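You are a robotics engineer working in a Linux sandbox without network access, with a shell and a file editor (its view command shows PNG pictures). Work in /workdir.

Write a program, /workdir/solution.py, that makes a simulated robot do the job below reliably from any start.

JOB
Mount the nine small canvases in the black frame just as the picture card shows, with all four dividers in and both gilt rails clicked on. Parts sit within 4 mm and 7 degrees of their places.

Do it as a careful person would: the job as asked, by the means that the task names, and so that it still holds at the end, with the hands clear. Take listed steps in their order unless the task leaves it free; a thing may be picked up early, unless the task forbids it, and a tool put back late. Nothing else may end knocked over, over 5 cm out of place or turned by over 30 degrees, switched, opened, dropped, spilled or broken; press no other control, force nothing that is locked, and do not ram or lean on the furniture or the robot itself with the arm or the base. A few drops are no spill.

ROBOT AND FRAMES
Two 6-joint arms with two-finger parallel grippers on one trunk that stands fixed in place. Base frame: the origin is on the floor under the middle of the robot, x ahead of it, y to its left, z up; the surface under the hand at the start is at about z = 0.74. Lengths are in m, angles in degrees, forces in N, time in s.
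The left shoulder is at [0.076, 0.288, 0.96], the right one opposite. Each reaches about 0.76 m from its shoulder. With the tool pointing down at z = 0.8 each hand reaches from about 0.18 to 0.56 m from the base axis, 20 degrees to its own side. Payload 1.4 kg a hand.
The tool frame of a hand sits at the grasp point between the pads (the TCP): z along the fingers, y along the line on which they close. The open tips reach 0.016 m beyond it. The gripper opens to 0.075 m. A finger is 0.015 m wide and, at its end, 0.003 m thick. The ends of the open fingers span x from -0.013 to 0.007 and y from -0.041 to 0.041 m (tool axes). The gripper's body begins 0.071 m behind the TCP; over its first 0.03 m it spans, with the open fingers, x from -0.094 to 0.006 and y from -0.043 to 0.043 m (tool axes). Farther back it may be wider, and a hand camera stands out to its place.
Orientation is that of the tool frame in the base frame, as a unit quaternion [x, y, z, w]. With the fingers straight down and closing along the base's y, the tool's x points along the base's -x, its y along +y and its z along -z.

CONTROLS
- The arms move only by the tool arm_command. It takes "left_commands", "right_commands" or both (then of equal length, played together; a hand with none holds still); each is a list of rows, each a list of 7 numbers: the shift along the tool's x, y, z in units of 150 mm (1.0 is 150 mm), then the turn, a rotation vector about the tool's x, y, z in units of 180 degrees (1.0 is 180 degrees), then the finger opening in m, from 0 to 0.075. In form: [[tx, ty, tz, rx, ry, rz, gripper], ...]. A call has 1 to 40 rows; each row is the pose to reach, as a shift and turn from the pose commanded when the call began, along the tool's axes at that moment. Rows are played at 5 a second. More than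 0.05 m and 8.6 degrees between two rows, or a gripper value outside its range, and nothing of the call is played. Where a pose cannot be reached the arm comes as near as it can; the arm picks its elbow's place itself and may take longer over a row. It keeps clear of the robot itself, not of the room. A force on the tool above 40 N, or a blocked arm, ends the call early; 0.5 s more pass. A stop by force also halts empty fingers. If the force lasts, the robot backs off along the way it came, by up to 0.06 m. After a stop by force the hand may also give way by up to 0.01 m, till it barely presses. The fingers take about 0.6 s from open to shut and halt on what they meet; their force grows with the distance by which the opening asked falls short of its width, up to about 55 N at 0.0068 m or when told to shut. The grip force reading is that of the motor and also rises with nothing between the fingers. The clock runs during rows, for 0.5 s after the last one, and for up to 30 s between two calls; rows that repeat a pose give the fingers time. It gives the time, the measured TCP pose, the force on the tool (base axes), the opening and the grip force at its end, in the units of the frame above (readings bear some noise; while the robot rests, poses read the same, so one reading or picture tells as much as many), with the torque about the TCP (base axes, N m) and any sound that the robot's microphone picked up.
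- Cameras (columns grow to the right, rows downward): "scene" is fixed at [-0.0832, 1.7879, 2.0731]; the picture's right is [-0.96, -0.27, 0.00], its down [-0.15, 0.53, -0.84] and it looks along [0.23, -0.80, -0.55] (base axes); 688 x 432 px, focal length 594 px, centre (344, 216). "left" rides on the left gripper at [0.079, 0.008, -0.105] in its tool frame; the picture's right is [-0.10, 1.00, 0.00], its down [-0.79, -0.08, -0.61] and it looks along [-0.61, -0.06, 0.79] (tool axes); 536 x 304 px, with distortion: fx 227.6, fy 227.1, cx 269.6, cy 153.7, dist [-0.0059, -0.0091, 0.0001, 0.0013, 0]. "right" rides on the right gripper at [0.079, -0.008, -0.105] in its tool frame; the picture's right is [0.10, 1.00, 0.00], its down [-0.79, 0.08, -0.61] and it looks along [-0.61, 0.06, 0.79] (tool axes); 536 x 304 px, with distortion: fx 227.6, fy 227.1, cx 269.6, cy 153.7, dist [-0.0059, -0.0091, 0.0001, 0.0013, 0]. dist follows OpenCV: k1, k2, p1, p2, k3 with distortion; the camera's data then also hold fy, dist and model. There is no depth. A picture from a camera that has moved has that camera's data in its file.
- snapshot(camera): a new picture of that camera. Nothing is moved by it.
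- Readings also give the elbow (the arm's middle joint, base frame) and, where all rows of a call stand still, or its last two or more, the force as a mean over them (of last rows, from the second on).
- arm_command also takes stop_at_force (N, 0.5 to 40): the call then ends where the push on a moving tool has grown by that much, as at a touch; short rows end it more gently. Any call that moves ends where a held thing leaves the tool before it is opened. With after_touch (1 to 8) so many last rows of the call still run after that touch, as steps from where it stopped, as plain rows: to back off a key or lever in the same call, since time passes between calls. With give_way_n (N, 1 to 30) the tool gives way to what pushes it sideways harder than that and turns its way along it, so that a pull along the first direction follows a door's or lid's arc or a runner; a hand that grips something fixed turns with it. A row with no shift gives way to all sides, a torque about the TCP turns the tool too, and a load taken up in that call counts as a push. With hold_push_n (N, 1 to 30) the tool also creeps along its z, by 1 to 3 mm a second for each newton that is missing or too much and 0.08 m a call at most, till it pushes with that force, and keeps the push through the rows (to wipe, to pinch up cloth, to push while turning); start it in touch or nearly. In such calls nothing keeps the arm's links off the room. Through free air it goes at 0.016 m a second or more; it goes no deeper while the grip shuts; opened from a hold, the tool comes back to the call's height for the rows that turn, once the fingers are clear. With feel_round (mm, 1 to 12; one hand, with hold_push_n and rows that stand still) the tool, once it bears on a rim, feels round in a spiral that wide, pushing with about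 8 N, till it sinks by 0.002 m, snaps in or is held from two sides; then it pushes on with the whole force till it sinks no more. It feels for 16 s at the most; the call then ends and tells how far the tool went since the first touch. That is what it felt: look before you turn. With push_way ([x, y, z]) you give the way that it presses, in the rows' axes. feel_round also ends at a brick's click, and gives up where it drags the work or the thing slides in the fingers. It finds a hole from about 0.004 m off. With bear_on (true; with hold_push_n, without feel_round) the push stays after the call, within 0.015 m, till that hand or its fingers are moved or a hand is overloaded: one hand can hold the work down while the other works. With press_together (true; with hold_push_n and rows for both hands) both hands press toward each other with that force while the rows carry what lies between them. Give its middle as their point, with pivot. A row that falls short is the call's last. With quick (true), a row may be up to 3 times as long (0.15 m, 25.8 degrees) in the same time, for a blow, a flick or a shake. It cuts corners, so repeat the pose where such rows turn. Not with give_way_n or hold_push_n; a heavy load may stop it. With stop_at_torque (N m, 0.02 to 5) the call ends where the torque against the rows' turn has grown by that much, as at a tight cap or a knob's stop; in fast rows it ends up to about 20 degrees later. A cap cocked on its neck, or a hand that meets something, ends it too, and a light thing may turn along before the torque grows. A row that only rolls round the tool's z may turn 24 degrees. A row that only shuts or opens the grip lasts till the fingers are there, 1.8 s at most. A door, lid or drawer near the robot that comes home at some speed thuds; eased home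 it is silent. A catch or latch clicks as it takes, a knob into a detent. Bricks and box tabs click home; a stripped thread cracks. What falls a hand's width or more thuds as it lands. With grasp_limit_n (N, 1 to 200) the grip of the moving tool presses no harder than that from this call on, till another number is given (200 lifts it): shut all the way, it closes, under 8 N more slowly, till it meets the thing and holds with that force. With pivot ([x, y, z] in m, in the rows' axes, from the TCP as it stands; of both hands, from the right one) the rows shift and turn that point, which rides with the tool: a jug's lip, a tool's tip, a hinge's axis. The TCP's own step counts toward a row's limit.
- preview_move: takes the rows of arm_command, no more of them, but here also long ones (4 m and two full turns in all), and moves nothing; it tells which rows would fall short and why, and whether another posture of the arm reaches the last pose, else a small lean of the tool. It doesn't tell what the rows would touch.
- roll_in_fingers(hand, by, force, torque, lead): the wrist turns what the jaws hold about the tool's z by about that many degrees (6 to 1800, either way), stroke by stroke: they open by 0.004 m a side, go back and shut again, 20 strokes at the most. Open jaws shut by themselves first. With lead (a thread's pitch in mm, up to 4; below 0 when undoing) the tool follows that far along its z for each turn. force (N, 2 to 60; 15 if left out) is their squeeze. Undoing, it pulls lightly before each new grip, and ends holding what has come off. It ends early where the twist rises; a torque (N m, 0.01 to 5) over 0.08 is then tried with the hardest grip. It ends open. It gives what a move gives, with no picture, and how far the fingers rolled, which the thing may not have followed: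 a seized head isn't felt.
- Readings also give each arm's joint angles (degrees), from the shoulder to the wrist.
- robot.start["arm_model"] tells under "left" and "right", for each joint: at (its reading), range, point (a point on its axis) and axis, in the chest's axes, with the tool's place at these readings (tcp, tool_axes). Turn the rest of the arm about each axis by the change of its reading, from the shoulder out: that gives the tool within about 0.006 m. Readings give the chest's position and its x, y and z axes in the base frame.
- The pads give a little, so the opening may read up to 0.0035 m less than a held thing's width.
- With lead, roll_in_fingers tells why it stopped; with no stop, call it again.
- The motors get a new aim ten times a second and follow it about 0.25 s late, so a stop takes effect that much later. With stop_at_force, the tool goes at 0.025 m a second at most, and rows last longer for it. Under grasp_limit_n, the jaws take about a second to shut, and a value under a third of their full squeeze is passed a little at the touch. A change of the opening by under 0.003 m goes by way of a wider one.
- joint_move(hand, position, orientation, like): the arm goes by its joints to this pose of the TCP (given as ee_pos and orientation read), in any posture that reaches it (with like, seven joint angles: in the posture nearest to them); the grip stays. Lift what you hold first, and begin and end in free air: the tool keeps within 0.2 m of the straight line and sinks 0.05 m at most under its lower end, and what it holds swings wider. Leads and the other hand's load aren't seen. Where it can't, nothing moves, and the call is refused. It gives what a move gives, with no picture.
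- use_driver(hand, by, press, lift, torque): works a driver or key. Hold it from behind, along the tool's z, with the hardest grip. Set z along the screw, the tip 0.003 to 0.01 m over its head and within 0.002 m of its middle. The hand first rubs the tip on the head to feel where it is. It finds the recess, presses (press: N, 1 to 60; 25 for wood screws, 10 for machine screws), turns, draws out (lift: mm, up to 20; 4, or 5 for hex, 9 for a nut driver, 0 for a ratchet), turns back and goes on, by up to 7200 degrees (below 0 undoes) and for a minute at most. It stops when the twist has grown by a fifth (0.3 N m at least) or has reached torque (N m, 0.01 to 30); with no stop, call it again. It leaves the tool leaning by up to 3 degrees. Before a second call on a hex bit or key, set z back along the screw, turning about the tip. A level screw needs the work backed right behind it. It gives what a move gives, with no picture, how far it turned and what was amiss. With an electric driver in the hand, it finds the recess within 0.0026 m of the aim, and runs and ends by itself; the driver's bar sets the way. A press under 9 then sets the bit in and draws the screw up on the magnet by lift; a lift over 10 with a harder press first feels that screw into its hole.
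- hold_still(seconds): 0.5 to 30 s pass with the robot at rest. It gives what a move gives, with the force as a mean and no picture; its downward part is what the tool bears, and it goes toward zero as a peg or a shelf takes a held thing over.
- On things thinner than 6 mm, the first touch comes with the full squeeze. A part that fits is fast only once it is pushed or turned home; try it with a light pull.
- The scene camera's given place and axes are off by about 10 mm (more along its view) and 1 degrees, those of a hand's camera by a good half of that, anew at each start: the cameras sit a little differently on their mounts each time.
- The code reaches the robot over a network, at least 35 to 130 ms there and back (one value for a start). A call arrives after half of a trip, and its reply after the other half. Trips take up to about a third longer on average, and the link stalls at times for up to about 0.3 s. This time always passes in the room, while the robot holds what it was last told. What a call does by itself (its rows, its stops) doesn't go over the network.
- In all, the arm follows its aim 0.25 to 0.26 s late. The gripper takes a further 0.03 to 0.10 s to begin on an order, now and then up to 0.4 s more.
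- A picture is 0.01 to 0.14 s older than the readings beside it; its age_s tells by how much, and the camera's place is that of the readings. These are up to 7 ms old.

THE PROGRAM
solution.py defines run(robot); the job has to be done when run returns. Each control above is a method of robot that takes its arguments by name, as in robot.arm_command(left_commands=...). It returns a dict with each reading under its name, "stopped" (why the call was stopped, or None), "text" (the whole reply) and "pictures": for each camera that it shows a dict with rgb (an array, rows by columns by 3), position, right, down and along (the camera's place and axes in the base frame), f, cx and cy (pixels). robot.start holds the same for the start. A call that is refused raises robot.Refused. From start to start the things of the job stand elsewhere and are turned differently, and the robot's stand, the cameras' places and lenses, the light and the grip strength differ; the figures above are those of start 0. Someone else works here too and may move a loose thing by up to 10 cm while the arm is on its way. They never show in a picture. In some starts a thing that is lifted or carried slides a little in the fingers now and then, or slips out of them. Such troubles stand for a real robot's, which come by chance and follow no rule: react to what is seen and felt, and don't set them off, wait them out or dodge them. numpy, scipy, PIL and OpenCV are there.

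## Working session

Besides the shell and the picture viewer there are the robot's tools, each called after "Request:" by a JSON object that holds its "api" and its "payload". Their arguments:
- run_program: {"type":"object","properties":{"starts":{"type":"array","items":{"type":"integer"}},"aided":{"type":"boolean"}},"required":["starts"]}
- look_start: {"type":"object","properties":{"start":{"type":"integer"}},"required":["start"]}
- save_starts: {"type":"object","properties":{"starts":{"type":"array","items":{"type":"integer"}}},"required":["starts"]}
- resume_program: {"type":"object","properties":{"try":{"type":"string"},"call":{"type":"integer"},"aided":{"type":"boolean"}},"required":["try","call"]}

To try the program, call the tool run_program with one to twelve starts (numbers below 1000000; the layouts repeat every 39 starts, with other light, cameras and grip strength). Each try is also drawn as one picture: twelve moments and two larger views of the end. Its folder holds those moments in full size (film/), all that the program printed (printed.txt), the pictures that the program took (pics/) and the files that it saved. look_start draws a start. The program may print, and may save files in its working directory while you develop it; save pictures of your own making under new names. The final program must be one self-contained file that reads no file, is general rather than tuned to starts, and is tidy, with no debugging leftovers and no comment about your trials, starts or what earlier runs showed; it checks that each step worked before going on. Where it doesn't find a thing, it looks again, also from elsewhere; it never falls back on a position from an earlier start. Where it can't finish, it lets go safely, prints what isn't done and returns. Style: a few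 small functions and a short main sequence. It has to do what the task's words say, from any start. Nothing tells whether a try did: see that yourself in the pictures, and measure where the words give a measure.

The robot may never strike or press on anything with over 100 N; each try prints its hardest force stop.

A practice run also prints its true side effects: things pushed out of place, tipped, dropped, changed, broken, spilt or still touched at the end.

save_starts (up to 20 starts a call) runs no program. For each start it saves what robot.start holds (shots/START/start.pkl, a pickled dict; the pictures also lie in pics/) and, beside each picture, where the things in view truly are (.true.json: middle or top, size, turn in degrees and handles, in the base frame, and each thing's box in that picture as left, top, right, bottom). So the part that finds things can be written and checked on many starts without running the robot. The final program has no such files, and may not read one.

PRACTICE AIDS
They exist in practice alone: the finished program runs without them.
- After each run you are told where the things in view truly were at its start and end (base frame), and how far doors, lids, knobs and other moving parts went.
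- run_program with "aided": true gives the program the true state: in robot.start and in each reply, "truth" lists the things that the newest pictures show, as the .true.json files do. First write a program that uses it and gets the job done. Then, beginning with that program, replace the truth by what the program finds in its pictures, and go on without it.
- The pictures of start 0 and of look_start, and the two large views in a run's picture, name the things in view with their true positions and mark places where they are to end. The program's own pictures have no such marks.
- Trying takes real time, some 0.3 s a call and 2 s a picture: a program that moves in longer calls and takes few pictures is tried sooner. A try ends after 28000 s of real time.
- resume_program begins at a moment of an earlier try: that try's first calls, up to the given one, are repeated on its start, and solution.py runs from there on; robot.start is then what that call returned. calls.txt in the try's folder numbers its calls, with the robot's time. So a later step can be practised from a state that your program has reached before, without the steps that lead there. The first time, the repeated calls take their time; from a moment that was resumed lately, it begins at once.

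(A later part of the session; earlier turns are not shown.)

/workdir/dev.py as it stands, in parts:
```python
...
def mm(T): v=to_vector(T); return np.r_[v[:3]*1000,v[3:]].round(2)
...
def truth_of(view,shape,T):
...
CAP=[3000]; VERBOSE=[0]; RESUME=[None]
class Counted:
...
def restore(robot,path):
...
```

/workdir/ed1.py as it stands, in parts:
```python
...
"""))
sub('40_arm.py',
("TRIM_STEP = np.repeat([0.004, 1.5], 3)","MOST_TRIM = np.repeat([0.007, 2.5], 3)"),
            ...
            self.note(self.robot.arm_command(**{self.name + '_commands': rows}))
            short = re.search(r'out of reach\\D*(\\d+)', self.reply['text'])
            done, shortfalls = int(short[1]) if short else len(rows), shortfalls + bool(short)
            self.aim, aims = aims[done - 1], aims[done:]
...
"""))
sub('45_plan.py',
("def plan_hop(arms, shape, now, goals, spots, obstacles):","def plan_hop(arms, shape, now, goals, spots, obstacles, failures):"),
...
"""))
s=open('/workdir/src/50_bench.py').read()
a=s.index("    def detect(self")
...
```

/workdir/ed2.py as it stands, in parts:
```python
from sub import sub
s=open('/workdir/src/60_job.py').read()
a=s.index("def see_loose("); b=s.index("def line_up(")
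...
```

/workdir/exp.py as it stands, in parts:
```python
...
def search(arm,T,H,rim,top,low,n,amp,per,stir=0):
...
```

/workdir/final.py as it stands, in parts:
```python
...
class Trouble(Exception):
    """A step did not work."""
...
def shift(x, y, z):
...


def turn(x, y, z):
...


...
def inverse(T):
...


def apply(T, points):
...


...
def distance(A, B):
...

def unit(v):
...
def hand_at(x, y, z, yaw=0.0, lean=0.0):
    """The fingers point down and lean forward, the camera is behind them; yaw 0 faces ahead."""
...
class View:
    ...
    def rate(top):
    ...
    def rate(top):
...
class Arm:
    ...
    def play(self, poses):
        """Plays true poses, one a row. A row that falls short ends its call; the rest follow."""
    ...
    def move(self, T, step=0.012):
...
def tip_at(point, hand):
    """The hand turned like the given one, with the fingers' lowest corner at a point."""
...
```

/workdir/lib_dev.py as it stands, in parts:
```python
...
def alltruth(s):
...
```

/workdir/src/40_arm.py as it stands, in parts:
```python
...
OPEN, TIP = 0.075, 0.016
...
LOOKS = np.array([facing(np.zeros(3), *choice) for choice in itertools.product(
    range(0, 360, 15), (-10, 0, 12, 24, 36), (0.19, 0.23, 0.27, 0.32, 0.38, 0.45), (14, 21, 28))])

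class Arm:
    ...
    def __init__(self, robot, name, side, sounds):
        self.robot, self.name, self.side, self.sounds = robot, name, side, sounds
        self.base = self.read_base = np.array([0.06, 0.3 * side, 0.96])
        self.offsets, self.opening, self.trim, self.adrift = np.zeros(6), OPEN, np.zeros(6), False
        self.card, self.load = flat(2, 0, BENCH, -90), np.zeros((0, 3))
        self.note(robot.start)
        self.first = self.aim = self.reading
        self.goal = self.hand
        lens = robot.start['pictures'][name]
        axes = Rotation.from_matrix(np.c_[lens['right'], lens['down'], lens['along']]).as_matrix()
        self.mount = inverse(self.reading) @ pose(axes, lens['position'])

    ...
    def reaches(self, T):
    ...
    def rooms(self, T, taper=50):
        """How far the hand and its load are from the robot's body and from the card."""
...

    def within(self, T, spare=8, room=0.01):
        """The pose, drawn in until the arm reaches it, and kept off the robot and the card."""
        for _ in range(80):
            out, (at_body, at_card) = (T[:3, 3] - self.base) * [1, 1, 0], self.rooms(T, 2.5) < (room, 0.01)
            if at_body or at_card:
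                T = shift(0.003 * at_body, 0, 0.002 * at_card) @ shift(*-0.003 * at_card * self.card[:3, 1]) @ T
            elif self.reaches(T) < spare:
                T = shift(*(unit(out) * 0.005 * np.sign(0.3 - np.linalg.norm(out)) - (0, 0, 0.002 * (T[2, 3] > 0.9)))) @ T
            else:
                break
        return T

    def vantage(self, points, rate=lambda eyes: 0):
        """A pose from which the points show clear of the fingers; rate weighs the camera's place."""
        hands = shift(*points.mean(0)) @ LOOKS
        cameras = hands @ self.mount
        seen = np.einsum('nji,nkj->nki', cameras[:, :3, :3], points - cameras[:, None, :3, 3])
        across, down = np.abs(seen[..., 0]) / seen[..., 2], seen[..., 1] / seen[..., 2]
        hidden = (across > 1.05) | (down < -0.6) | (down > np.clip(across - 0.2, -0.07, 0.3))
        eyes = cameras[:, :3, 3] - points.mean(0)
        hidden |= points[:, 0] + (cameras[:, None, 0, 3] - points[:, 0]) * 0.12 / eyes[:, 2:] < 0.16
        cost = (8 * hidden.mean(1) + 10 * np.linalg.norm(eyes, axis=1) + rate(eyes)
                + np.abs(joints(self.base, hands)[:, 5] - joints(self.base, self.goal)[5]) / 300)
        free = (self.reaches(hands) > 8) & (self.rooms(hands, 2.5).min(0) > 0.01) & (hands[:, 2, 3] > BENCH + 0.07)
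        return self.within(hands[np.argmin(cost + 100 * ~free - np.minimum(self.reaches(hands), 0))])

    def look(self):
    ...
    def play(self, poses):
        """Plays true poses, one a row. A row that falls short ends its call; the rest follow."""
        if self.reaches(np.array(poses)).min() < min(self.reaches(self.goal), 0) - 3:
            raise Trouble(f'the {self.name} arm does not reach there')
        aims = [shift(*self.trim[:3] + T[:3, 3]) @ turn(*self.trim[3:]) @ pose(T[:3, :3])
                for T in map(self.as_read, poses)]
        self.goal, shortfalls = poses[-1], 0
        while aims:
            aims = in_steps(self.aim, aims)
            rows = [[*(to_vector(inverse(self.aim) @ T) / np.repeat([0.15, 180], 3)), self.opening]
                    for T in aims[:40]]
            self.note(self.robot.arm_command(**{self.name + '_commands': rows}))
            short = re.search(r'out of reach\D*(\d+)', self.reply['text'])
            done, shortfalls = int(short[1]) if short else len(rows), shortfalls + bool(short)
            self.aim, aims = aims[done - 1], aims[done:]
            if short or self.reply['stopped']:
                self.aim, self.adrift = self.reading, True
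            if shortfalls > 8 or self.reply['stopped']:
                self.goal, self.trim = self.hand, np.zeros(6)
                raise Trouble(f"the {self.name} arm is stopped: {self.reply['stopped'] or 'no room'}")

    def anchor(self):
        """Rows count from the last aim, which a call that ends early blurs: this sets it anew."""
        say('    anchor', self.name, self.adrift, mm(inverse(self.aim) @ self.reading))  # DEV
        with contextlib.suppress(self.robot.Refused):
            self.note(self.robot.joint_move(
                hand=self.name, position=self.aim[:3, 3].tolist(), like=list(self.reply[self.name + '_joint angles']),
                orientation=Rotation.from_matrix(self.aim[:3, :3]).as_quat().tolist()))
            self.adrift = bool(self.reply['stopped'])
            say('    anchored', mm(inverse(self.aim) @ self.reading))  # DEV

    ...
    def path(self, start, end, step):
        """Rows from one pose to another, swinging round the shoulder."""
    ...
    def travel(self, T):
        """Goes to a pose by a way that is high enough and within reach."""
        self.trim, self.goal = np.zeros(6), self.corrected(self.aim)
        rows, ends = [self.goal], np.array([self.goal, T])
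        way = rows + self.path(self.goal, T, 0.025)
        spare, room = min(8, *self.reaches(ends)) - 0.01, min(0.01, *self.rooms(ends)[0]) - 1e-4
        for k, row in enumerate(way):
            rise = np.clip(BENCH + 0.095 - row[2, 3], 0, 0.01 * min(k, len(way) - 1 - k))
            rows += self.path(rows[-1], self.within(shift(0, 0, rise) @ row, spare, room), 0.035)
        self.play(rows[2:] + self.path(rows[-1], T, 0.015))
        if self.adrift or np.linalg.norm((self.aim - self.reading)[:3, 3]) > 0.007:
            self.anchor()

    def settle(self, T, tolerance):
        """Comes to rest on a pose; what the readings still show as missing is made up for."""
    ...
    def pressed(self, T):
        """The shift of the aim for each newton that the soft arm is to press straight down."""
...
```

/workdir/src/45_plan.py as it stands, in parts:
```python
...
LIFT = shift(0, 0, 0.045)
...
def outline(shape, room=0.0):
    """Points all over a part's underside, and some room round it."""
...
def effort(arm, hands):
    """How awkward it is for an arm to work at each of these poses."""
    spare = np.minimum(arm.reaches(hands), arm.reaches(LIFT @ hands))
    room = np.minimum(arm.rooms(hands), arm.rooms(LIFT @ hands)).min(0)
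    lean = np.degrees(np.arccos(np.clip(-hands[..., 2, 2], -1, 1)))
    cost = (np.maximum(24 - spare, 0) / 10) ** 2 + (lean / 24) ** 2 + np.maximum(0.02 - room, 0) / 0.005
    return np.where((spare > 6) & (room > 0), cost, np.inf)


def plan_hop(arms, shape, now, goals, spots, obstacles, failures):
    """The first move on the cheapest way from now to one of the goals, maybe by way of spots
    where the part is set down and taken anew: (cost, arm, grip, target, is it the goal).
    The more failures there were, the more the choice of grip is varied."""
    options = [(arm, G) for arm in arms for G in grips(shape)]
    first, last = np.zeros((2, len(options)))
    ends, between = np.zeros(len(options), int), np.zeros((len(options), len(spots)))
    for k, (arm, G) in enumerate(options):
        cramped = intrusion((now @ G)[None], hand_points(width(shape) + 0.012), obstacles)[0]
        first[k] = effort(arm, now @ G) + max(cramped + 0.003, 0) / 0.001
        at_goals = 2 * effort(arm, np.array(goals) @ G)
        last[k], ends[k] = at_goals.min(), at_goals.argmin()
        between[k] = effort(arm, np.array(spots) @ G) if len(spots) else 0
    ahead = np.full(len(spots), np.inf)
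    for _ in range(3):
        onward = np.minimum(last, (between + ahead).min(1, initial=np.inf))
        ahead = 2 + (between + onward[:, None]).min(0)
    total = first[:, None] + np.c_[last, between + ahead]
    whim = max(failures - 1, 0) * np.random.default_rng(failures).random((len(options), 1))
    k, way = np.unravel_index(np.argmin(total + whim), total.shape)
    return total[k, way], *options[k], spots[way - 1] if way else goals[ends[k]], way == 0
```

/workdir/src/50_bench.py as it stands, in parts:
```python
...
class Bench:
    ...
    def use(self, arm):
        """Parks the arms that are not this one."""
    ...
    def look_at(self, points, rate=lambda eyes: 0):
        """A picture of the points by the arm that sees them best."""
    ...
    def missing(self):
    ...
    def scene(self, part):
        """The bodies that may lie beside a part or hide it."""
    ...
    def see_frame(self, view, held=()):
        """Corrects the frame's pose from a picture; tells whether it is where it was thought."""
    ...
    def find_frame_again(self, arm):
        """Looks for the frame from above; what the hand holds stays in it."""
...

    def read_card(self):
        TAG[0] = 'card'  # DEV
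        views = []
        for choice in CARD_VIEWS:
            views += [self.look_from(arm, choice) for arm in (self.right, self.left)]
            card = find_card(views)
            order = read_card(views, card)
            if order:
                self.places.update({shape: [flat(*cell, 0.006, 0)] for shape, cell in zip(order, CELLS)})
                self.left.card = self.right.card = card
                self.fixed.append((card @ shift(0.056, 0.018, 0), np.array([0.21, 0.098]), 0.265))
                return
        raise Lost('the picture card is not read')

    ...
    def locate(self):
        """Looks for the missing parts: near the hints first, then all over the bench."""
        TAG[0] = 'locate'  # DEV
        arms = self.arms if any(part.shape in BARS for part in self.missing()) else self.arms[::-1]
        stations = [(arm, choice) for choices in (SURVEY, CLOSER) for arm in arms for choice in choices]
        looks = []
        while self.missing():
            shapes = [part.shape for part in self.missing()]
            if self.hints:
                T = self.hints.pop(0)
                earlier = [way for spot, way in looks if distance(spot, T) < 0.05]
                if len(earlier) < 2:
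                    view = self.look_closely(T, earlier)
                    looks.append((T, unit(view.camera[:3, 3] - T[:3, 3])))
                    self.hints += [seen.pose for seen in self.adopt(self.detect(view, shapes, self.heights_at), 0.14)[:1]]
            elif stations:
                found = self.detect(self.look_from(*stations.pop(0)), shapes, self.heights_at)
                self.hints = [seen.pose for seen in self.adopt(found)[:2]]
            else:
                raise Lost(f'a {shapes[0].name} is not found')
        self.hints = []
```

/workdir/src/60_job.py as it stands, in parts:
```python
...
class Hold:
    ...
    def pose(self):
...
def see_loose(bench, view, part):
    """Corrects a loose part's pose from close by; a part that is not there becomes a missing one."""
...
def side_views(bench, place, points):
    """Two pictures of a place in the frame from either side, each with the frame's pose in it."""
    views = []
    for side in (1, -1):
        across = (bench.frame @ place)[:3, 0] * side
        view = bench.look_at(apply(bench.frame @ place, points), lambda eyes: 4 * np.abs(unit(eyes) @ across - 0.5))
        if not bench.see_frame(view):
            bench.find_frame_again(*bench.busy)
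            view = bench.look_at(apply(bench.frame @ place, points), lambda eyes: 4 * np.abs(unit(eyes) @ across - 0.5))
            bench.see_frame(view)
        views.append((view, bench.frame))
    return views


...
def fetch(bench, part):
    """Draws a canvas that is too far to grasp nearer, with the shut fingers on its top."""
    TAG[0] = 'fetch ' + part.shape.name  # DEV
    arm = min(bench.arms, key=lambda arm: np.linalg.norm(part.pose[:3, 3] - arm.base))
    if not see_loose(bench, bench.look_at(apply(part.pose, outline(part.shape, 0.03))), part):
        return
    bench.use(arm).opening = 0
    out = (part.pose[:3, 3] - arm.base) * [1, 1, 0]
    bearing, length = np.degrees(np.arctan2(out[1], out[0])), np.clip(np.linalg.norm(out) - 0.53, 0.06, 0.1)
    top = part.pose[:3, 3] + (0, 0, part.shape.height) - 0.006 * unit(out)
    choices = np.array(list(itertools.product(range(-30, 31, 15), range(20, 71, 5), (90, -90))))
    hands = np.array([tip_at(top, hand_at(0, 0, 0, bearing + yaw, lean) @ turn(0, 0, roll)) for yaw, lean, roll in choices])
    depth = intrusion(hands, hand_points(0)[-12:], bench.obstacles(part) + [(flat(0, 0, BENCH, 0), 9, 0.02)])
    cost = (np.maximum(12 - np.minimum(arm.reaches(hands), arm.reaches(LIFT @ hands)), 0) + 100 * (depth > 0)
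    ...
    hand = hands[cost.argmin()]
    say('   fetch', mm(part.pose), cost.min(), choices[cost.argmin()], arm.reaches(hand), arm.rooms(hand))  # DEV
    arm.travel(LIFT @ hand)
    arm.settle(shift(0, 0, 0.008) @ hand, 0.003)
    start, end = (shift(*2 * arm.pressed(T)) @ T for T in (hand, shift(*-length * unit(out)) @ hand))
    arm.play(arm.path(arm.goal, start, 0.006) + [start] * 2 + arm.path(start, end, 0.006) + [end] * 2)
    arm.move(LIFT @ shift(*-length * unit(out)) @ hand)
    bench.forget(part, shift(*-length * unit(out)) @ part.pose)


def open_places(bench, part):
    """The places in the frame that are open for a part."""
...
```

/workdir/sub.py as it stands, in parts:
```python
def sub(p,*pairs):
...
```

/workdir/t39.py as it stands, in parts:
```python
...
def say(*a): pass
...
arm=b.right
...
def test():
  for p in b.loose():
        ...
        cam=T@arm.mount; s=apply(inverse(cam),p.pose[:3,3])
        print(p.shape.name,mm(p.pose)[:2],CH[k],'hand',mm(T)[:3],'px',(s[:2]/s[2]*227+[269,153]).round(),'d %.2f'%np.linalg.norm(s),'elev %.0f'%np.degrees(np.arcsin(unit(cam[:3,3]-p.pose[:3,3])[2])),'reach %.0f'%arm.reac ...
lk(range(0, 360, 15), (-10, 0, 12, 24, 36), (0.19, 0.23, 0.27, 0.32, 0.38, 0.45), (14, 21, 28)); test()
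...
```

```bash
cd /workdir && cp -r src src_026 && cat > ed3.py <<'E'
from sub import sub
sub('40_arm.py',
("    range(0, 360, 15), (-10, 0, 12, 24, 36), (0.19, 0.23, 0.27, 0.32, 0.38, 0.45), (14, 21, 28))])",
 "    range(0, 360, 15), (-10, 0, 12, 24, 36), (0.19, 0.23, 0.27, 0.32, 0.38, 0.45), (7, 14, 21, 28))])"),
("self.offsets, self.opening, self.trim, self.adrift = np.zeros(6), OPEN, np.zeros(6), False",
 "self.offsets, self.opening, self.trim = np.zeros(6), OPEN, np.zeros(6)"),
("def within(self, T, spare=8, room=0.01):","def within(self, T, spare=8, room=0.018):"),
("np.clip(across - 0.2, -0.07, 0.3)","np.clip(across - 0.2, -0.15, 0.3)"),
("""+ rate(eyes)
""","""+ rate(eyes)
                + 6 * np.maximum(0.7 - unit(eyes)[:, 2], 0)
"""),
("(self.rooms(hands, 2.5).min(0) > 0.01)","(self.rooms(hands, 2.5).min(0) > 0.018)"),
("""        if self.reaches(np.array(poses)).min() < min(self.reaches(self.goal), 0) - 3:
            raise Trouble(f'the {self.name} arm does not reach there')
""","""        least = min(self.reaches(self.goal), 0)
        poses = [T if self.reaches(T) > least - 1 else self.within(T, least, -1) for T in poses]
        if self.reaches(np.array(poses)).min() < least - 3:
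            raise Trouble(f'the {self.name} arm does not reach there')
"""),
("""                self.aim, self.adrift = self.reading, True
""","""                self.aim = self.reading
                self.anchor()
"""),
("say('    anchor', self.name, self.adrift, mm","say('    anchor', self.name, mm"),
("            self.adrift = bool(self.reply['stopped'])\n",""),
("if self.adrift or np.linalg.norm","if np.linalg.norm"),
("""            short = re.search(r'out of reach\\D*(\\d+)', self.reply['text'])
""","""            short, stopped = re.search(r'out of reach\\D*(\\d+)', self.reply['text']), self.reply['stopped']
"""),
("if short or self.reply['stopped']:","if short or stopped:"),
("if shortfalls > 8 or self.reply['stopped']:","if shortfalls > 8 or stopped:"),
("""{self.reply['stopped'] or 'no room'}""","""{stopped or 'no room'}"""),
("""        spare, room = min(8, *self.reaches(ends)) - 0.01, min(0.01, *self.rooms(ends)[0]) - 1e-4
        for k, row in enumerate(way):
            rise = np.clip(BENCH + 0.095 - row[2, 3], 0, 0.01 * min(k, len(way) - 1 - k))
            rows += self.path(rows[-1], self.within(shift(0, 0, rise) @ row, spare, room), 0.035)
""","""        spare, room = min(8, *self.reaches(ends)) - 0.01, self.rooms(ends)[0].min() - 1e-4
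        for k, row in enumerate(way):
            ramp = 0.01 * min(k, len(way) - 1 - k)
            row = shift(0, 0, np.clip(BENCH + 0.095 - row[2, 3], 0, ramp)) @ row
            rows += self.path(rows[-1], self.within(row, spare, min(room + ramp, 0.025)), 0.035)
"""),
)
sub('45_plan.py',
("np.maximum(0.02 - room, 0) / 0.005","np.maximum(0.03 - room, 0) / 0.006"),
("(room > 0), cost","(room > 0.006), cost"),
("""        at_goals = 2 * effort(arm, np.array(goals) @ G)
""","""        far = np.linalg.norm((np.array(goals) @ G)[:, :2, 3] - arm.base[:2], axis=1) - 0.52
        at_goals = 2 * effort(arm, np.array(goals) @ G) + (shape in DIVIDERS) * np.maximum(far, 0) / 0.015
"""))
sub('50_bench.py',
("""    def read_card(self):""","""    def check_frame(self, points=outline(FRAME)[::7], rate=lambda eyes: 0):
        \"\"\"A picture of points of the frame, in which the frame's pose is found anew.\"\"\"
        view = self.look_at(apply(self.frame, points), rate)
        if not self.see_frame(view):
            self.find_frame_again(*self.busy)
            view = self.look_at(apply(self.frame, points), rate)
            self.see_frame(view)
        return view

    def read_card(self):"""),
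("""        looks = []
        while""","""        looks = []
        if any(part.shape in BARS for part in self.missing()):
            self.check_frame()
        while"""))
sub('60_job.py',
("""        view = bench.look_at(apply(bench.frame @ place, points), lambda eyes: 4 * np.abs(unit(eyes) @ across - 0.5))
        if not bench.see_frame(view):
            bench.find_frame_again(*bench.busy)
            view = bench.look_at(apply(bench.frame @ place, points), lambda eyes: 4 * np.abs(unit(eyes) @ across - 0.5))
            bench.see_frame(view)
""","""        view = bench.check_frame(apply(place, points), lambda eyes: 4 * np.abs(unit(eyes) @ across - 0.5))
"""),
("""    if not see_loose(bench, bench.look_at(apply(part.pose, outline(part.shape, 0.03))), part):
        return
    bench.use(arm).opening = 0
""","""    bench.use(arm).opening, planned = 0, part.pose
"""),
("""    arm.travel(LIFT @ hand)
    arm.settle(shift(0, 0, 0.008) @ hand, 0.003)
    start, end = (shift(*2 * arm.pressed(T)) @ T for T in (hand, shift(*-length * unit(out)) @ hand))
""","""    arm.travel(LIFT @ hand)
    if not see_loose(bench, arm.look(), part) or distance(part.pose, planned) > 0.025:
        return
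    hand = shift(*(part.pose - planned)[:3, 3]) @ hand
    arm.settle(shift(0, 0, 0.008) @ hand, 0.003)
    view = arm.look(); say('   over', mm(inverse(hand) @ arm.hand), truth_of(view, part.shape, part.pose), mm(inverse(part.pose) @ view.fit(part.shape, part.pose, (0.01, 0.01, 0.005, 0.5, 0.5, 4), bench.scene(part), (14, 8, 5, 3, 2))[0]), 'n', view.n)  # DEV
    push = min(2 + part.moves, 7)
    start, end = (shift(*push * arm.pressed(T)) @ T for T in (hand, shift(*-length * unit(out)) @ hand))
"""))
E
python3 ed3.py && python3 t39.py | head -3 && cat > solution.py <<'E'
exec(open('/workdir/dev.py').read())
RESUME[0]='026_start3/state_449.pkl'
CAP[0]=1500
E
(python3 t34.py $(seq 0 2 38) > o1.txt & python3 t34.py $(seq 1 2 38) > o2.txt; wait; cat o1.txt o2.txt | sort -n)
```

```text
mountain canvas [ 726.06 -567.72] (315, 36, 0.32, 21) hand [ 625.11 -466.78  876.54] px [266.  79.] d 0.31 elev 34 reach 20 [0.32 0.42] t 0.02
tree canvas [ 762.28 -352.09] (345, 36, 0.27, 21) hand [ 664.9  -326.02  845.66] px [268.  78.] d 0.26 elev 34 reach 24 [0.33 0.11] t 0.02
field canvas [ 807.21 -453.7 ] (330, 36, 0.38, 21) hand [ 639.96 -357.16  910.5 ] px [265.  79.] d 0.37 elev 34 reach 21 [0.33 0.21] t 0.02
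0 F 0.46 -0.03 -89 >0.38,-0.03 c0 L0 L0 L0 L0 R10 R0 R0R0 R0 R0 R10L10 R20 R40L0 L0 L16  17 0.7
1 F 0.44 -0.12 -90 clr1 >0.38,-0.12 c0 L8 L16 L8 L16 R13R0 R0 R13 R0 R0 R0 R20 fR40R0 R30 L0 L0R8  18 1.6
2 F 0.47 0.02 -92 >0.38,-0.00 c0 L0 L0 L0 L0 R0R10 R0 R0 R10 R0R10 R20 R10 R30R0 R40L0 L0 L8  19 0.7
3 F 0.54 -0.14 -90 >0.40,-0.14 c0 L8 L24 L8 L16 R10 R0 R0 R10 R10 R20R0 fR30R0 fR30 fR40R0 L0 L0R8  19 1.6
4 F 0.43 0.02 -94 >0.40,0.02 c0 L0 L0 L0 L0 R0 R13R10 R13L0 R13R10 R10 R0 R20 R40L0 L0 L8  18 0.7
5 F 0.37 -0.05 -91 L0 L0 L0 L0 R13R0 R13 R0 R0 R13 R0R10 R10 fR30R0 R40R0 L0 L16  19 1.4
6 F 0.48 -0.05 171 clr0 clr3 >0.38,-0.01 c0 L0 L0 L0 L0 R10 R0 R0 R0 R0R0 R13 R20 R20R20 L20 L16 L16  17 2.7
7 F 0.34 -0.04 178 >0.36,-0.04 c0 L0 L0 L0 L0 R13R0 R13R0 R0 R10 R0 R0 R0 R0 R20R0 L0R8 !![337. 405.]  18 4.1
8 F 0.39 0.07 -86 L0 L0 L0 L0 R0 R10 R0L10 R10 R10 R20 R10 R20L10 ffR10 L0 L8  17 0.8
9 F 0.52 -0.04 -100 clr0 clr0 >0.38,-0.02 c0 L0 L0 L0 L0 R0 R10 R0 R10 R0 R10 R10R0 L0 fR20L0 L0 L8  17 1.3
10 F 0.42 0.07 -93 L0 L0 L0 L0 R10 R13L0 R0L10 L13L0 R20 R0 R0R10 R10 fR26L0 L0 L8  20 0.9
11 F 0.44 0.01 -90 clr1 >0.38,0.02 c0 L0 L0 L0 L0 R13R0 R0 R10 R0 R10 R20 R10 L13L20 R30 L0 L8  17 1.6
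12 F 0.45 -0.09 -95 >0.37,-0.03 c0 L0 L0 L0 L0 R0 R0R0 R0 R0 R20 R30L10 R30 ffR26R0 fR30L0 L0 L8  19 1.7
13 F 0.45 0.03 91 >0.38,0.01 c0 L0 L0 L0 L0 R13R10 R0 R0R0 R20 R0 R10 R10R0 R20R0 R30R0 L0 L8  20 0.7
14 F 0.47 -0.09 -88 >0.38,-0.09 c0 L8 L8 L8 L8 R0 R0 R0R0 R0 R10 fR40R0 fR20R0 fR20 fR30R0 L0 L8R8  20 0.7
15 F 0.46 -0.13 -85 clr0 >0.38,-0.13 c0 R8 R24R0 R0 L16 R0 R0 R0 R0 R0 R0 R10R0 R40R0 fR20R0 L0 L32R0  20 0.4
16 F 0.51 0.02 -93 clr0 >0.38,-0.02 c0 L0 L0 L0 L0 R0 R0 R0 R0 R10 L0 R20 R30R10 R40L0 L0 L16  17 0.7
17 F 0.44 -0.09 -90 >0.38,-0.08 c0 L0 L8 L0 L8 R0 R0 R0 R0 R0 R0R0 R20 R40*R0 R40R10 L0 L24R0  19 0.7
18 F 0.34 -0.04 -90 >0.36,-0.04 c0 L8 L0 L8 L8 R0 R0R0 R0 R0 R10 R0R10 fR30R0 R20L0 fL40R0 L0 L0R16  21 1.1
19 F 0.46 0.07 -90 clr0 >0.38,0.03 c0 L0 L0 L0 L0 R0R10 R0 R10 R0R10 R10 R0 R0 R10L10 R40L0 L0 L8  19 0.7
20 F 0.48 -0.03 -92 >0.38,-0.03 c0 L0 L0 L0 L0 R10 R0 R0 R0 R0 R0 R10 R30R10 fR30 L0 L16  16 1.6
21 F 0.49 -0.03 -89 clr0 >0.38,-0.03 c0 L0 L0 L0 L0 R0 R0 R0 R10 R0R10 R10 R20 L0 R30 L0 L16  16 1.6
22 F 0.41 -0.14 -91 R8 L24 R0 R16 R13 R13 R13 R0 R10 R0 R0 fR30R0 R20 L8 L0R16  17 3.8
23 F 0.39 -0.09 -90 L0 L8 L0 L8 R13 R13 R0 R0 R0R0 R0 R30R0 R0 ffR10 L0 L0L0R0  19 1.1
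24 F 0.45 0.01 -80 >0.38,-0.01 c0 L0 L0 L0 L0 R10L0 R0R0 R0 R10 R0R0 R10 R10R10 R30 fR26R0 L0 L16  20 1.6
25 F 0.44 -0.05 -91 >0.40,-0.03 c0 L0 L0 L0 L0 R13R10 R0R20 R0 R10 R0 R10R0 R10 R20R0 ffR30 L8 L16  19 1.6
26 F 0.46 0.02 -91 clr1 >0.38,0.00 c0 L0 L0 L0 L0 R0 R0R10 R0 R20 R0 R10 R20L0 R10 L13L20 L0 L8  18 0.7
27 F 0.52 -0.03 -87 clr0 clr0 >0.38,-0.03 c0 L0 L0 L0 L0 R0 R0 R0 R0 R10 R0 R10 R10R0 R30R10 L0 L16  17 0.9
28 F 0.57 0.02 -93 clr0 >0.38,-0.00 c1 L0 L0 L0 L0 R0 R10 R0 R0R10 R0R0 R10 R20 R30L10 fR30 L0 L8  18 1.6
29 F 0.50 -0.15 88 clr0 >0.38,-0.13 c0 L8 L0R8 L8 L16 R0 R0 R0 R0R0 R0 R10R0 R10 R20 R40R0 L0 L0R8  20 0.7
30 F 0.58 -0.09 2 clr0 >0.40,-0.09 c0 L8 L8 L8 L16 R0R10 R0 R0 R0 R10R10 R10 R30 R40L0 R40R0 L8 L16R8  20 1.6
31 F 0.48 0.03 -89 >0.38,0.01 c0 L0 L0 L0 L0 R0 R0R0 R0 R0 R0R0 R10R0 R30L0 R20L0 R30 L0 L8  20 1.6
32 F 0.44 0.02 -88 >0.38,0.02 c0 L0 L0 L0 L0 R0 R0 R10 L20 R0R0 R10 R10 R10R10 R30L0 L0 L8  18 0.7
33 F 0.46 0.02 -92 >0.38,0.00 c0 L0 L0 L0 L0 R13R10 R0 R0 R10 R10 R0R0 R20 R30L0 R40R0 L0 L8  19 0.7
34 F 0.43 -0.09 -92 >0.38,-0.07 c0 L0 L8 L0 L8 R0 R0 R0 R0 R0 R0 R10R0 R30 R40R10 L0 L0R16  18 1.6
35 F 0.54 -0.04 -90 clr0 >0.38,-0.01 c0 L0 L0 L0 L0 R0 R0 R10 R0 R10 R10 R20 R40L10 fR30L0 L0 L16  17 0.7
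36 F 0.50 -0.13 -85 clr0 >0.38,-0.13 c0 L8 L0R16 L8 L16 R0 R0 R0 R0 R0 R10 R30R0 fR20 fR30R0 L0 L0R8  19 0.7
37 F 0.39 -0.09 -90 L0 L8 L0 L8 R26R0 R26R0 R26 R0 R0 R0R0 R10 R10 fR30 L0 L0L0R0  20 1.6
38 F 0.54 -0.09 -90 clr0 >0.38,-0.08 c0 L0 L8 L0 L8 R0 R0 R0 R10 R0 R10R0 R40R0 R40R10 fR20R0 L0 L0R16  20 0.4
```

Request:
{"api": "resume_program", "payload": {"try": "026_start3", "call": 449, "aided": true}}

```text
start 3: the program ran to its end; ended at 1223 s after 114 calls; force stops 0; side effects: none; picture: runs/029_start3/film.png
truly, at the start (base frame, m): floater frame middle [0.538, -0.135, 0.751], turned -90.0 degrees; short divider middle [0.518, 0.161, 0.757], turned -96.0 degrees; long divider middle [0.513, 0.117, 0.757], turned -96.0 degrees; short divider middle [0.509, 0.073, 0.757], turned -96.0 degrees; long divider middle [0.505, 0.029, 0.757], turned -96.0 degrees; moon canvas middle [0.542, -0.386, 0.751], turned 94.0 degrees; cloud canvas middle [0.448, -0.37, 0.751], turned -33.0 degrees; bird canvas middle [0.395, -0.524, 0.751], turned 69.0 degrees; mountain canvas middle [0.718, -0.571, 0.751], turned -134.0 degrees; sun canvas middle [0.503, -0.494, 0.751], turned -105.0 degrees; barn canvas middle [0.56, -0.309, 0.751], turned 125.0 degrees; lake canvas middle [0.602, -0.47, 0.751], turned -1.0 degrees; tree canvas middle [0.752, -0.354, 0.751], turned -67.0 degrees; field canvas middle [0.795, -0.458, 0.751], turned -36.0 degrees; gilt rail middle [0.476, 0.223, 0.747], turned -96.0 degrees; gilt rail middle [0.509, 0.341, 0.747], turned -104.0 degrees
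truly, at the end (base frame, m): floater frame middle [0.384, -0.153, 0.751], turned -89.0 degrees; short divider middle [0.385, -0.186, 0.751], turned 91.0 degrees; long divider middle [0.417, -0.152, 0.751], turned -179.0 degrees; short divider middle [0.384, -0.12, 0.751], turned -89.0 degrees; long divider middle [0.351, -0.154, 0.751], turned -179.0 degrees; moon canvas middle [0.448, -0.086, 0.757], turned -89.0 degrees; cloud canvas middle [0.45, -0.152, 0.757], turned -89.0 degrees; bird canvas middle [0.451, -0.217, 0.757], turned -89.0 degrees; mountain canvas middle [0.718, -0.571, 0.751], turned -134.0 degrees; sun canvas middle [0.383, -0.153, 0.757], turned -89.0 degrees; barn canvas middle [0.384, -0.22, 0.757], turned -89.0 degrees; tree canvas middle [0.703, -0.372, 0.765], turned -74.0 degrees; field canvas middle [0.795, -0.458, 0.751], turned -36.0 degrees; gilt rail middle [0.476, 0.223, 0.747], turned -96.0 degrees; gilt rail middle [0.509, 0.341, 0.747], turned -104.0 degrees; canvas ledge middle [0.459, 0.51, 0.749], turned -90.0 degrees
Stopped: a tree canvas is not found
Not mounted: mountain canvas, tree canvas, field canvas, gilt rail, gilt rail
```

```bash
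cd /workdir && grep -v "    frame" runs/029_start3/log.txt | head -70 | cut -c1-170
```

```text
CHECKPOINT 449 tree canvas
991 PLAN tree canvas inf left side -0 lean 26 [ 762. -352.  733.  -66.] [ 319. -146.  747.  -89.] True 
   fetch [ 762.28 -352.09  733.11    0.28    0.09  -66.25] 0.9 [ 0 45 90] 16.106830680707233 [0.36 0.06]
    loose 0.88 [-1.9  -4.19  7.48  0.31 -0.84 -0.9 ] [1.03 0.32 0.52 0.32] T(-0 -6 -1 tilt 0/1) n 0
      settle [ 1.42  0.27  0.2  -0.07 -0.05 -0.08]
   over [ 0.39  6.78 -4.81 -0.05 -0.1   0.01] T(1 -6 -1 tilt 0/1) [ 0.15  0.38  0.58  0.04 -0.54 -0.21] n 1
  found tree canvas [ 764.1  -352.17  733.77    0.21    0.06  -66.15] 0.87 
CHECKPOINT 461 tree canvas
1022 PLAN tree canvas inf left side -0 lean 26 [ 764. -352.  734.  -66.] [ 319. -146.  747.  -89.] True 
   fetch [ 764.1  -352.17  733.77    0.21    0.06  -66.15] 0.9 [ 0 45 90] 14.005215544341794 [0.36 0.06]
    loose 0.86 [ 0.14 -4.23  6.51  0.23 -0.94 -1.14] [1.02 0.3  0.51 0.31] T(-1 -6 -0 tilt 0/1) n 5
      settle [ 0.82  0.51  1.12  0.03 -0.23  0.05]
   over [ 0.58  7.   -5.91 -0.23  0.07  0.  ] T(-1 -6 -0 tilt 0/1) [-0.63 -0.13  0.93  0.09 -0.45 -0.1 ] n 6
  found tree canvas [ 748.22 -359.65  732.91    0.29    0.07  -71.64] 0.88 
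CHECKPOINT 473 tree canvas
1052 PLAN tree canvas inf left side -0 lean 26 [ 748. -360.  733.  -72.] [ 319. -146.  747.  -89.] True 
   fetch [ 748.22 -359.65  732.91    0.29    0.07  -71.64] 0.9 [ 0 45 90] 23.874316830354758 [0.35 0.07]
    loose 0.85 [-0.87 -5.79  7.17  0.36 -0.91 -0.12] [0.98 0.29 0.47 0.29] T(-0 -5 -0 tilt 0/1) n 10
      settle [ 0.32  0.22  0.07 -0.13  0.04  0.09]
   over [ 0.25  5.92 -5.5   0.03 -0.03 -0.16] T(-0 -5 -0 tilt 0/1) [-0.7   0.39  0.83 -0.09 -0.44  0.2 ] n 11
    anchor right [ 7.7   3.09  5.9  -0.58  1.39 -0.35]
    anchored [ 7.53  2.1   5.5  -0.55  1.39 -0.24]
  found tree canvas [ 732.6  -361.97  739.6     0.14   -0.67  -72.08] 0.94 
CHECKPOINT 484 tree canvas
1078 PLAN tree canvas inf left side -0 lean 26 [ 733. -362.  740.  -72.] [ 319. -146.  747.  -89.] True 
   fetch [ 732.6  -361.97  739.6     0.14   -0.67  -72.08] 0.8 [ 0 40 90] 24.15433380294739 [0.34 0.09]
    anchor right [-0.82 -7.15  4.6   0.9   0.34 -0.12]
    anchored [-0.82 -7.21  4.68  0.9   0.34 -0.12]
    loose 0.88 [-2.08 -2.07  0.86  0.06 -0.44 -0.26] [1.02 0.27 0.49 0.25] T(3 -7 -0 tilt 0/1) n 14
      settle [ 0.08  0.27 -0.74  0.03  0.19 -0.02]
   over [ 0.27  4.71 -5.53  0.19 -0.01  0.02] T(3 -7 -0 tilt 0/1) [ 1.42 -0.86  0.24 -0.13 -0.38 -0.22] n 15
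    anchor right [10.06 -0.05  8.44 -0.33  1.54  0.66]
    anchored [ 9.81  0.12  8.22 -0.31  1.42  0.66]
END cpu 7 calls 563
```

View /workdir/runs/029_start3/film.png

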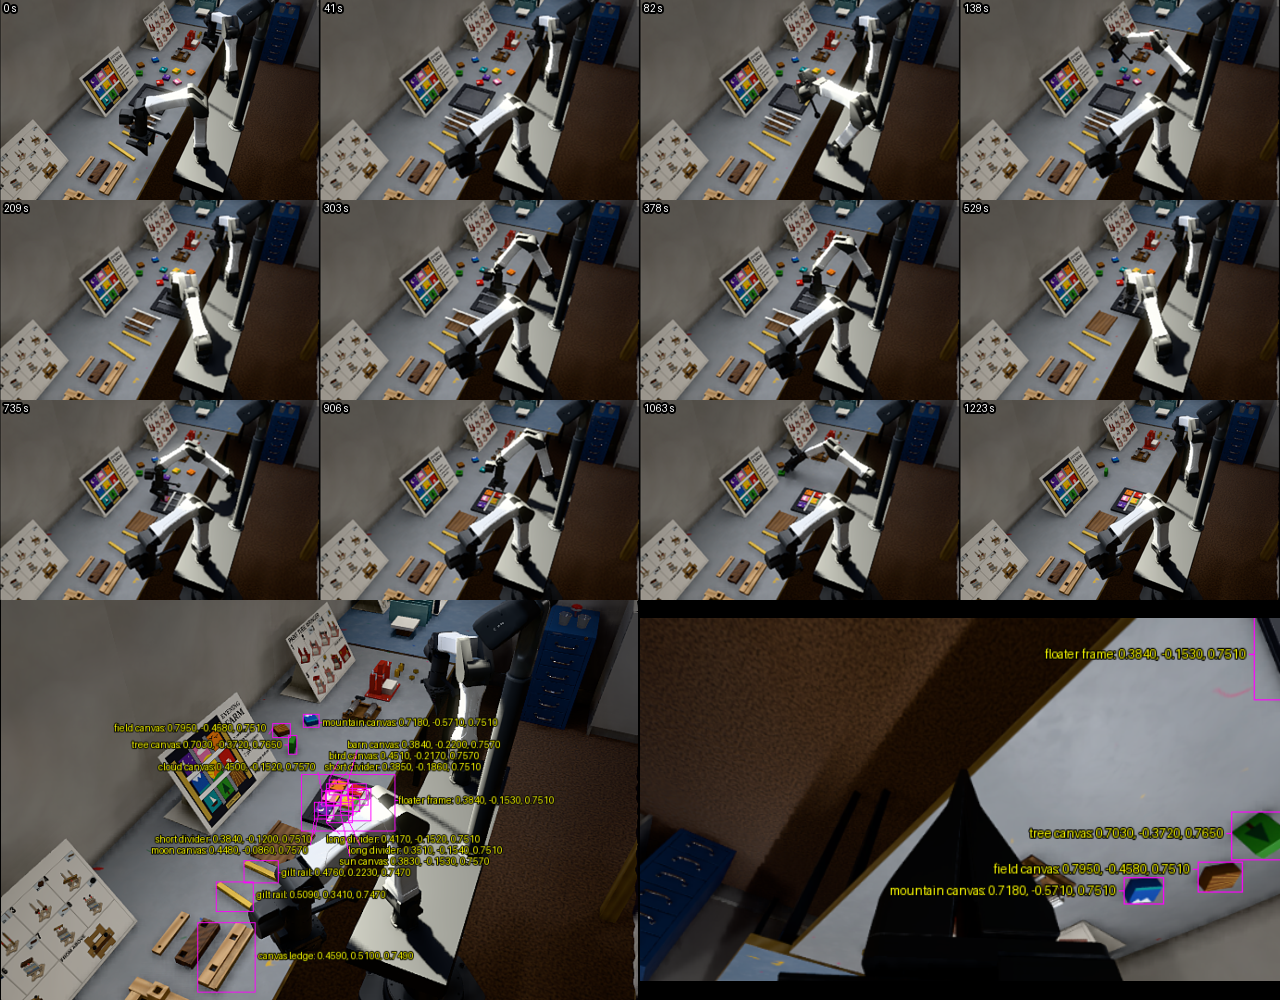

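```bash
cd /workdir && cat > exp_f.py <<'E'
exec(open('/workdir/dev.py').read())
def drag(b,name,lean,offset,push,roll=90,n=5,step=.01,depth=0):
    arm=b.right; part=next(p for p in b.parts if p.shape.name.startswith(name)); TAG[0]=name
    arm.opening=0
    out=(part.pose[:3,3]-arm.base)*[1,1,0]; u=unit(out); bearing=np.degrees(np.arctan2(out[1],out[0]))
    H=hand_at(0,0,0,bearing,lean)@turn(0,0,roll)
    def hand(): return tip_at(part.pose[:3,3]+(0,0,.022-depth)+offset*u,H)
    say('DRAG',name,lean,offset,push,roll,'r %.3f'%np.linalg.norm(out),'reach %.0f'%arm.reaches(hand()),'give',arm.pressed(hand())@u*1000,arm.pressed(hand())[2]*1000)
    arm.travel(arm.within(LIFT@hand(),2)); v=arm.look()
    part.pose,q=v.fit(part.shape,part.pose,(.015,.015,.005,.5,.5,4),(),(24,20,14,8,5,3,2)); say('  q %.2f'%q)
    h=hand(); arm.settle(shift(0,0,.008+depth)@h,.003)
    def rep(tag):
        v=arm.look(); t=[t for t in v.truth if t['name']==part.shape.name]
        d=(arm.hand-h)[:3,3]*1000
        if t:
            t=t[0]; rep.c0=getattr(rep,'c0',np.array(t['centre'])); e=(t['centre']-rep.c0)*1000
            say('  ',tag,'hand r %.0f z %.1f'%(d@u,d[2]),'canvas r %.0f z %.0f yaw %.0f tilt %.0f'%(e@u,e[2],t['yaw'],t['tilt']),'F',arm.reply['right_contact_force'],'n',v.n); return e
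    rep('over')
    for k in range(n+1):
        T=shift(*-k*step*u)@h; T=shift(*push*arm.pressed(T))@T
        arm.play(arm.path(arm.goal,T,.005)+[T]); e=rep(k)
    arm.move(LIFT@shift(*-n*step*u)@h); e=rep('end')
    if e is not None: part.pose=shift(e[0]/1000,e[1]/1000,0)@part.pose
def run(robot):
    robot=Counted(robot); b=restore(robot,'/workdir/runs/026_start3/state_449.pkl')
    import traceback
    try: exec(open('/workdir/exp_f2.py').read())
    except Exception: say(traceback.format_exc())
E
cat > exp_f2.py <<'E'
drag(b,'tree',50,0.006,1.5,n=3)
drag(b,'mount',60,0.006,1.5,n=3)
drag(b,'field',68,-0.006,1.5,n=3)
E
cp exp_f.py solution.py
python3 - <<'E'
exec(open('/workdir/dev.py').read())
from lib_dev import alltruth
R=[]
for k in range(39):
    for t in alltruth(k):
        if t['name'] in [c.name for c in CANVASES]:
            r=min(np.hypot(t['centre'][0]-.06,t['centre'][1]-s*.3) for s in(1,-1))
            if r>.64: R.append((round(r*1000),k))
print(sorted(R)[::-1])
E
```

```text
[(752, 3), (712, 3), (697, 35), (696, 28), (694, 3), (690, 20), (682, 12), (680, 36), (673, 14), (672, 12), (671, 15), (669, 14), (658, 38), (656, 25), (652, 9), (648, 34), (646, 2), (641, 14), (641, 0), (640, 35)]
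```

Request:
{"api": "resume_program", "payload": {"try": "026_start3", "call": 449, "aided": true}}

```text
start 3: the program ran to its end; ended at 1048 s after 49 calls; force stops 0; side effects: none; picture: runs/030_start3/film.png
truly, at the start (base frame, m): floater frame middle [0.538, -0.135, 0.751], turned -90.0 degrees; short divider middle [0.518, 0.161, 0.757], turned -96.0 degrees; long divider middle [0.513, 0.117, 0.757], turned -96.0 degrees; short divider middle [0.509, 0.073, 0.757], turned -96.0 degrees; long divider middle [0.505, 0.029, 0.757], turned -96.0 degrees; moon canvas middle [0.542, -0.386, 0.751], turned 94.0 degrees; cloud canvas middle [0.448, -0.37, 0.751], turned -33.0 degrees; bird canvas middle [0.395, -0.524, 0.751], turned 69.0 degrees; mountain canvas middle [0.718, -0.571, 0.751], turned -134.0 degrees; sun canvas middle [0.503, -0.494, 0.751], turned -105.0 degrees; barn canvas middle [0.56, -0.309, 0.751], turned 125.0 degrees; lake canvas middle [0.602, -0.47, 0.751], turned -1.0 degrees; tree canvas middle [0.752, -0.354, 0.751], turned -67.0 degrees; field canvas middle [0.795, -0.458, 0.751], turned -36.0 degrees; gilt rail middle [0.476, 0.223, 0.747], turned -96.0 degrees; gilt rail middle [0.509, 0.341, 0.747], turned -104.0 degrees
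truly, at the end (base frame, m): floater frame middle [0.384, -0.153, 0.751], turned -89.0 degrees; short divider middle [0.385, -0.186, 0.751], turned 91.0 degrees; long divider middle [0.417, -0.152, 0.751], turned -179.0 degrees; short divider middle [0.384, -0.12, 0.751], turned -89.0 degrees; long divider middle [0.351, -0.154, 0.751], turned -179.0 degrees; moon canvas middle [0.448, -0.086, 0.757], turned -89.0 degrees; cloud canvas middle [0.45, -0.152, 0.757], turned -89.0 degrees; bird canvas middle [0.451, -0.217, 0.757], turned -89.0 degrees; mountain canvas middle [0.711, -0.568, 0.751], turned -133.0 degrees; sun canvas middle [0.383, -0.153, 0.757], turned -89.0 degrees; barn canvas middle [0.384, -0.22, 0.757], turned -89.0 degrees; tree canvas middle [0.752, -0.354, 0.751], turned -67.0 degrees; field canvas middle [0.794, -0.458, 0.751], turned -36.0 degrees; gilt rail middle [0.476, 0.223, 0.747], turned -96.0 degrees; gilt rail middle [0.509, 0.341, 0.747], turned -104.0 degrees; key roller middle [0.586, -0.723, 0.767], turned -90.0 degrees
```

```bash
cd /workdir && grep -v settle runs/030_start3/log.txt | cut -c1-170
```

```text
DRAG tree 50 0.006 1.5 90 r 0.710 reach 18 give -3.5736929478989934 -9.088245026397923
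  q 0.85
   over hand r 1 z 8.0 canvas r 0 z 0 yaw -67 tilt 0 F [-3.0, 0.0, 0.3] n 1
   0 hand r 2 z 1.1 canvas r 0 z 0 yaw -67 tilt 0 F [1.2, 0.1, 2.1] n 2
   1 hand r -6 z 1.1 canvas r 0 z 0 yaw -67 tilt 0 F [3.8, -0.2, 0.6] n 3
   2 hand r -15 z 1.1 canvas r 0 z 0 yaw -67 tilt 0 F [3.3, 0.6, -0.3] n 4
   3 hand r -25 z 1.1 canvas r 0 z 0 yaw -67 tilt 0 F [3.7, 0.1, -0.1] n 5
   end hand r -32 z 38.4 canvas r 0 z 0 yaw -67 tilt 0 F [-0.3, 0.0, -0.8] n 6
DRAG mount 60 0.006 1.5 90 r 0.725 reach 23 give -3.504620392363522 -9.697546355746363
  q 0.70
   over hand r 1 z 8.8 canvas r 0 z 0 yaw -134 tilt 0 F [1.9, -0.4, 0.0] n 8
   0 hand r 1 z 0.6 canvas r 0 z 0 yaw -134 tilt 0 F [-3.8, 2.7, 3.4] n 9
   1 hand r -7 z 0.6 canvas r 0 z 0 yaw -134 tilt 0 F [-2.0, 1.2, 3.0] n 10
   2 hand r -16 z 0.5 canvas r -2 z 0 yaw -134 tilt 0 F [3.7, -2.3, 0.0] n 11
   3 hand r -26 z 0.7 canvas r -6 z 0 yaw -133 tilt 0 F [3.2, -1.7, -0.6] n 12
   end hand r -31 z 37.7 canvas r -8 z 0 yaw -133 tilt 0 F [0.2, -0.4, -0.7] n 13
DRAG field 68 -0.006 1.5 90 r 0.769 reach -110 give 2064659470.1127183 -2425217274.114883
  q 0.47
   TEXT right right hand out of reach, approached as far as the arm can: row 3 (row 3: the arm is stretched; short by 0.01 m and 1.0 degrees)
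    anchor right [0. 0. 0. 0. 0. 0.]
    anchored [ 0.41  3.35 -0.24 -0.38 -0.02 -0.19]
   TEXT right right hand out of reach, approached as far as the arm can: row 1 (row 1: the arm is stretched; short by 0.01 m and 1.0 degrees)
    anchor right [0. 0. 0. 0. 0. 0.]
    anchored [ 1.31  3.67 -0.45 -0.54  0.08 -0.02]
   TEXT right right hand out of reach, approached as far as the arm can: row 1 (row 1: the arm is stretched; short by 0.012 m and 1.0 degrees)
    anchor right [0. 0. 0. 0. 0. 0.]
    anchored [ 0.54 -1.72  0.6   0.06 -0.08 -0.05]
   TEXT right right hand out of reach, approached as far as the arm can: row 1 (row 1: the arm is stretched; short by 0.009 m and 1.0 degrees)
    anchor right [0. 0. 0. 0. 0. 0.]
    anchored [ 0.35 -0.72  0.11 -0.02  0.12 -0.03]
   TEXT right right hand out of reach, approached as far as the arm can: row 2 (row 2: the arm is stretched; short by 0.003 m and 0.0 degrees)
    anchor right [0. 0. 0. 0. 0. 0.]
    anchored [ -0.84 -21.19   2.12   2.39   0.09   0.31]
   TEXT right right hand out of reach, approached as far as the arm can: row 1 (row 1: the arm is stretched; short by 0.012 m and 1.0 degrees)
    anchor right [0. 0. 0. 0. 0. 0.]
    anchored [ 0.81 -8.99  0.89  0.8   0.22 -0.01]
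   TEXT right right hand out of reach, approached as far as the arm can: row 2 (row 2: the arm is stretched; short by 0.004 m and 0.0 degrees)
    anchor right [0. 0. 0. 0. 0. 0.]
    anchored [  0.82 -10.94   1.5    1.21   0.08   0.09]
   TEXT right right hand out of reach, approached as far as the arm can: row 1 (row 1: the arm is stretched; short by 0.007 m and 1.0 degrees)
    anchor right [0. 0. 0. 0. 0. 0.]
    anchored [ 0.23  2.32 -0.16 -0.45  0.02  0.05]
   TEXT right right hand out of reach, approached as far as the arm can: row 1 (row 1: the arm is stretched; short by 0.007 m and 1.0 degrees)
    anchor right [0. 0. 0. 0. 0. 0.]
    anchored [ 0.29 38.12 -5.22 -4.25 -0.06 -0.35]
Traceback (most recent call last):
  File "solution.py", line 27, in run
    try: exec(open('/workdir/exp_f2.py').read())
         ~~~~^^^^^^^^^^^^^^^^^^^^^^^^^^^^^^^^^^^
  File "<string>", line 3, in <module>
  File "solution.py", line 11, in drag
    self.play(rows + stirred([T] * count, np.linspace(radius, 0, count)) + [T])
    ~~~~~~~~~^^^^^^^^^^^^^^^^^^^^^^^^^^^^^^^^^^^^^^^^^^^^^^^^^^^^^^^^^^^^^^^^^^
  File "/workdir/src/40_arm.py", line 144, in play
    raise Trouble(f"the {self.name} arm is stopped: {stopped or 'no room'}")
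<run_path>.Trouble: the right arm is stopped: no room
```

```bash
cd /workdir && cat > exp_f2.py <<'E'
drag(b,'tree',60,0.036,1.5,roll=100,n=4,depth=.003)
drag(b,'mount',70,0.031,1.5,roll=100,n=4,depth=.001)
drag(b,'tree',45,0.038,1.5,roll=100,n=4,depth=.005)
E
python3 - <<'E'
exec(open('/workdir/dev.py').read())
def say(*a): pass
b=restore(None,'/workdir/runs/026_start3/state_449.pkl'); arm=b.right
for roll in (0,45,90,100,-90,-100):
  o=[]
  for lean in range(35,81,5):
    best=0
    for yaw in (-10,-5,0,5,10):
      H=hand_at(0,0,0,yaw,lean)@turn(0,0,roll)
      rs=np.arange(.6,.8,.001); T=np.array([tip_at(np.r_[arm.base[:2]+(r,0),.758],H) for r in rs]); ok=arm.reaches(T)>1
      best=max(best,rs[ok].max(initial=0))
    o.append('%d:%.3f'%(lean,best))
  print(roll,*o)
E
```

```text
0 35:0.644 40:0.665 45:0.684 50:0.702 55:0.718 60:0.732 65:0.744 70:0.754 75:0.761 80:0.765
45 35:0.658 40:0.678 45:0.696 50:0.713 55:0.728 60:0.741 65:0.751 70:0.759 75:0.765 80:0.767
90 35:0.686 40:0.703 45:0.719 50:0.733 55:0.745 60:0.754 65:0.761 70:0.765 75:0.766 80:0.765
100 35:0.692 40:0.709 45:0.724 50:0.737 55:0.748 60:0.757 65:0.763 70:0.766 75:0.766 80:0.764
-90 35:0.686 40:0.703 45:0.719 50:0.733 55:0.745 60:0.754 65:0.761 70:0.765 75:0.766 80:0.765
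-100 35:0.692 40:0.709 45:0.724 50:0.737 55:0.748 60:0.757 65:0.763 70:0.766 75:0.766 80:0.764
```

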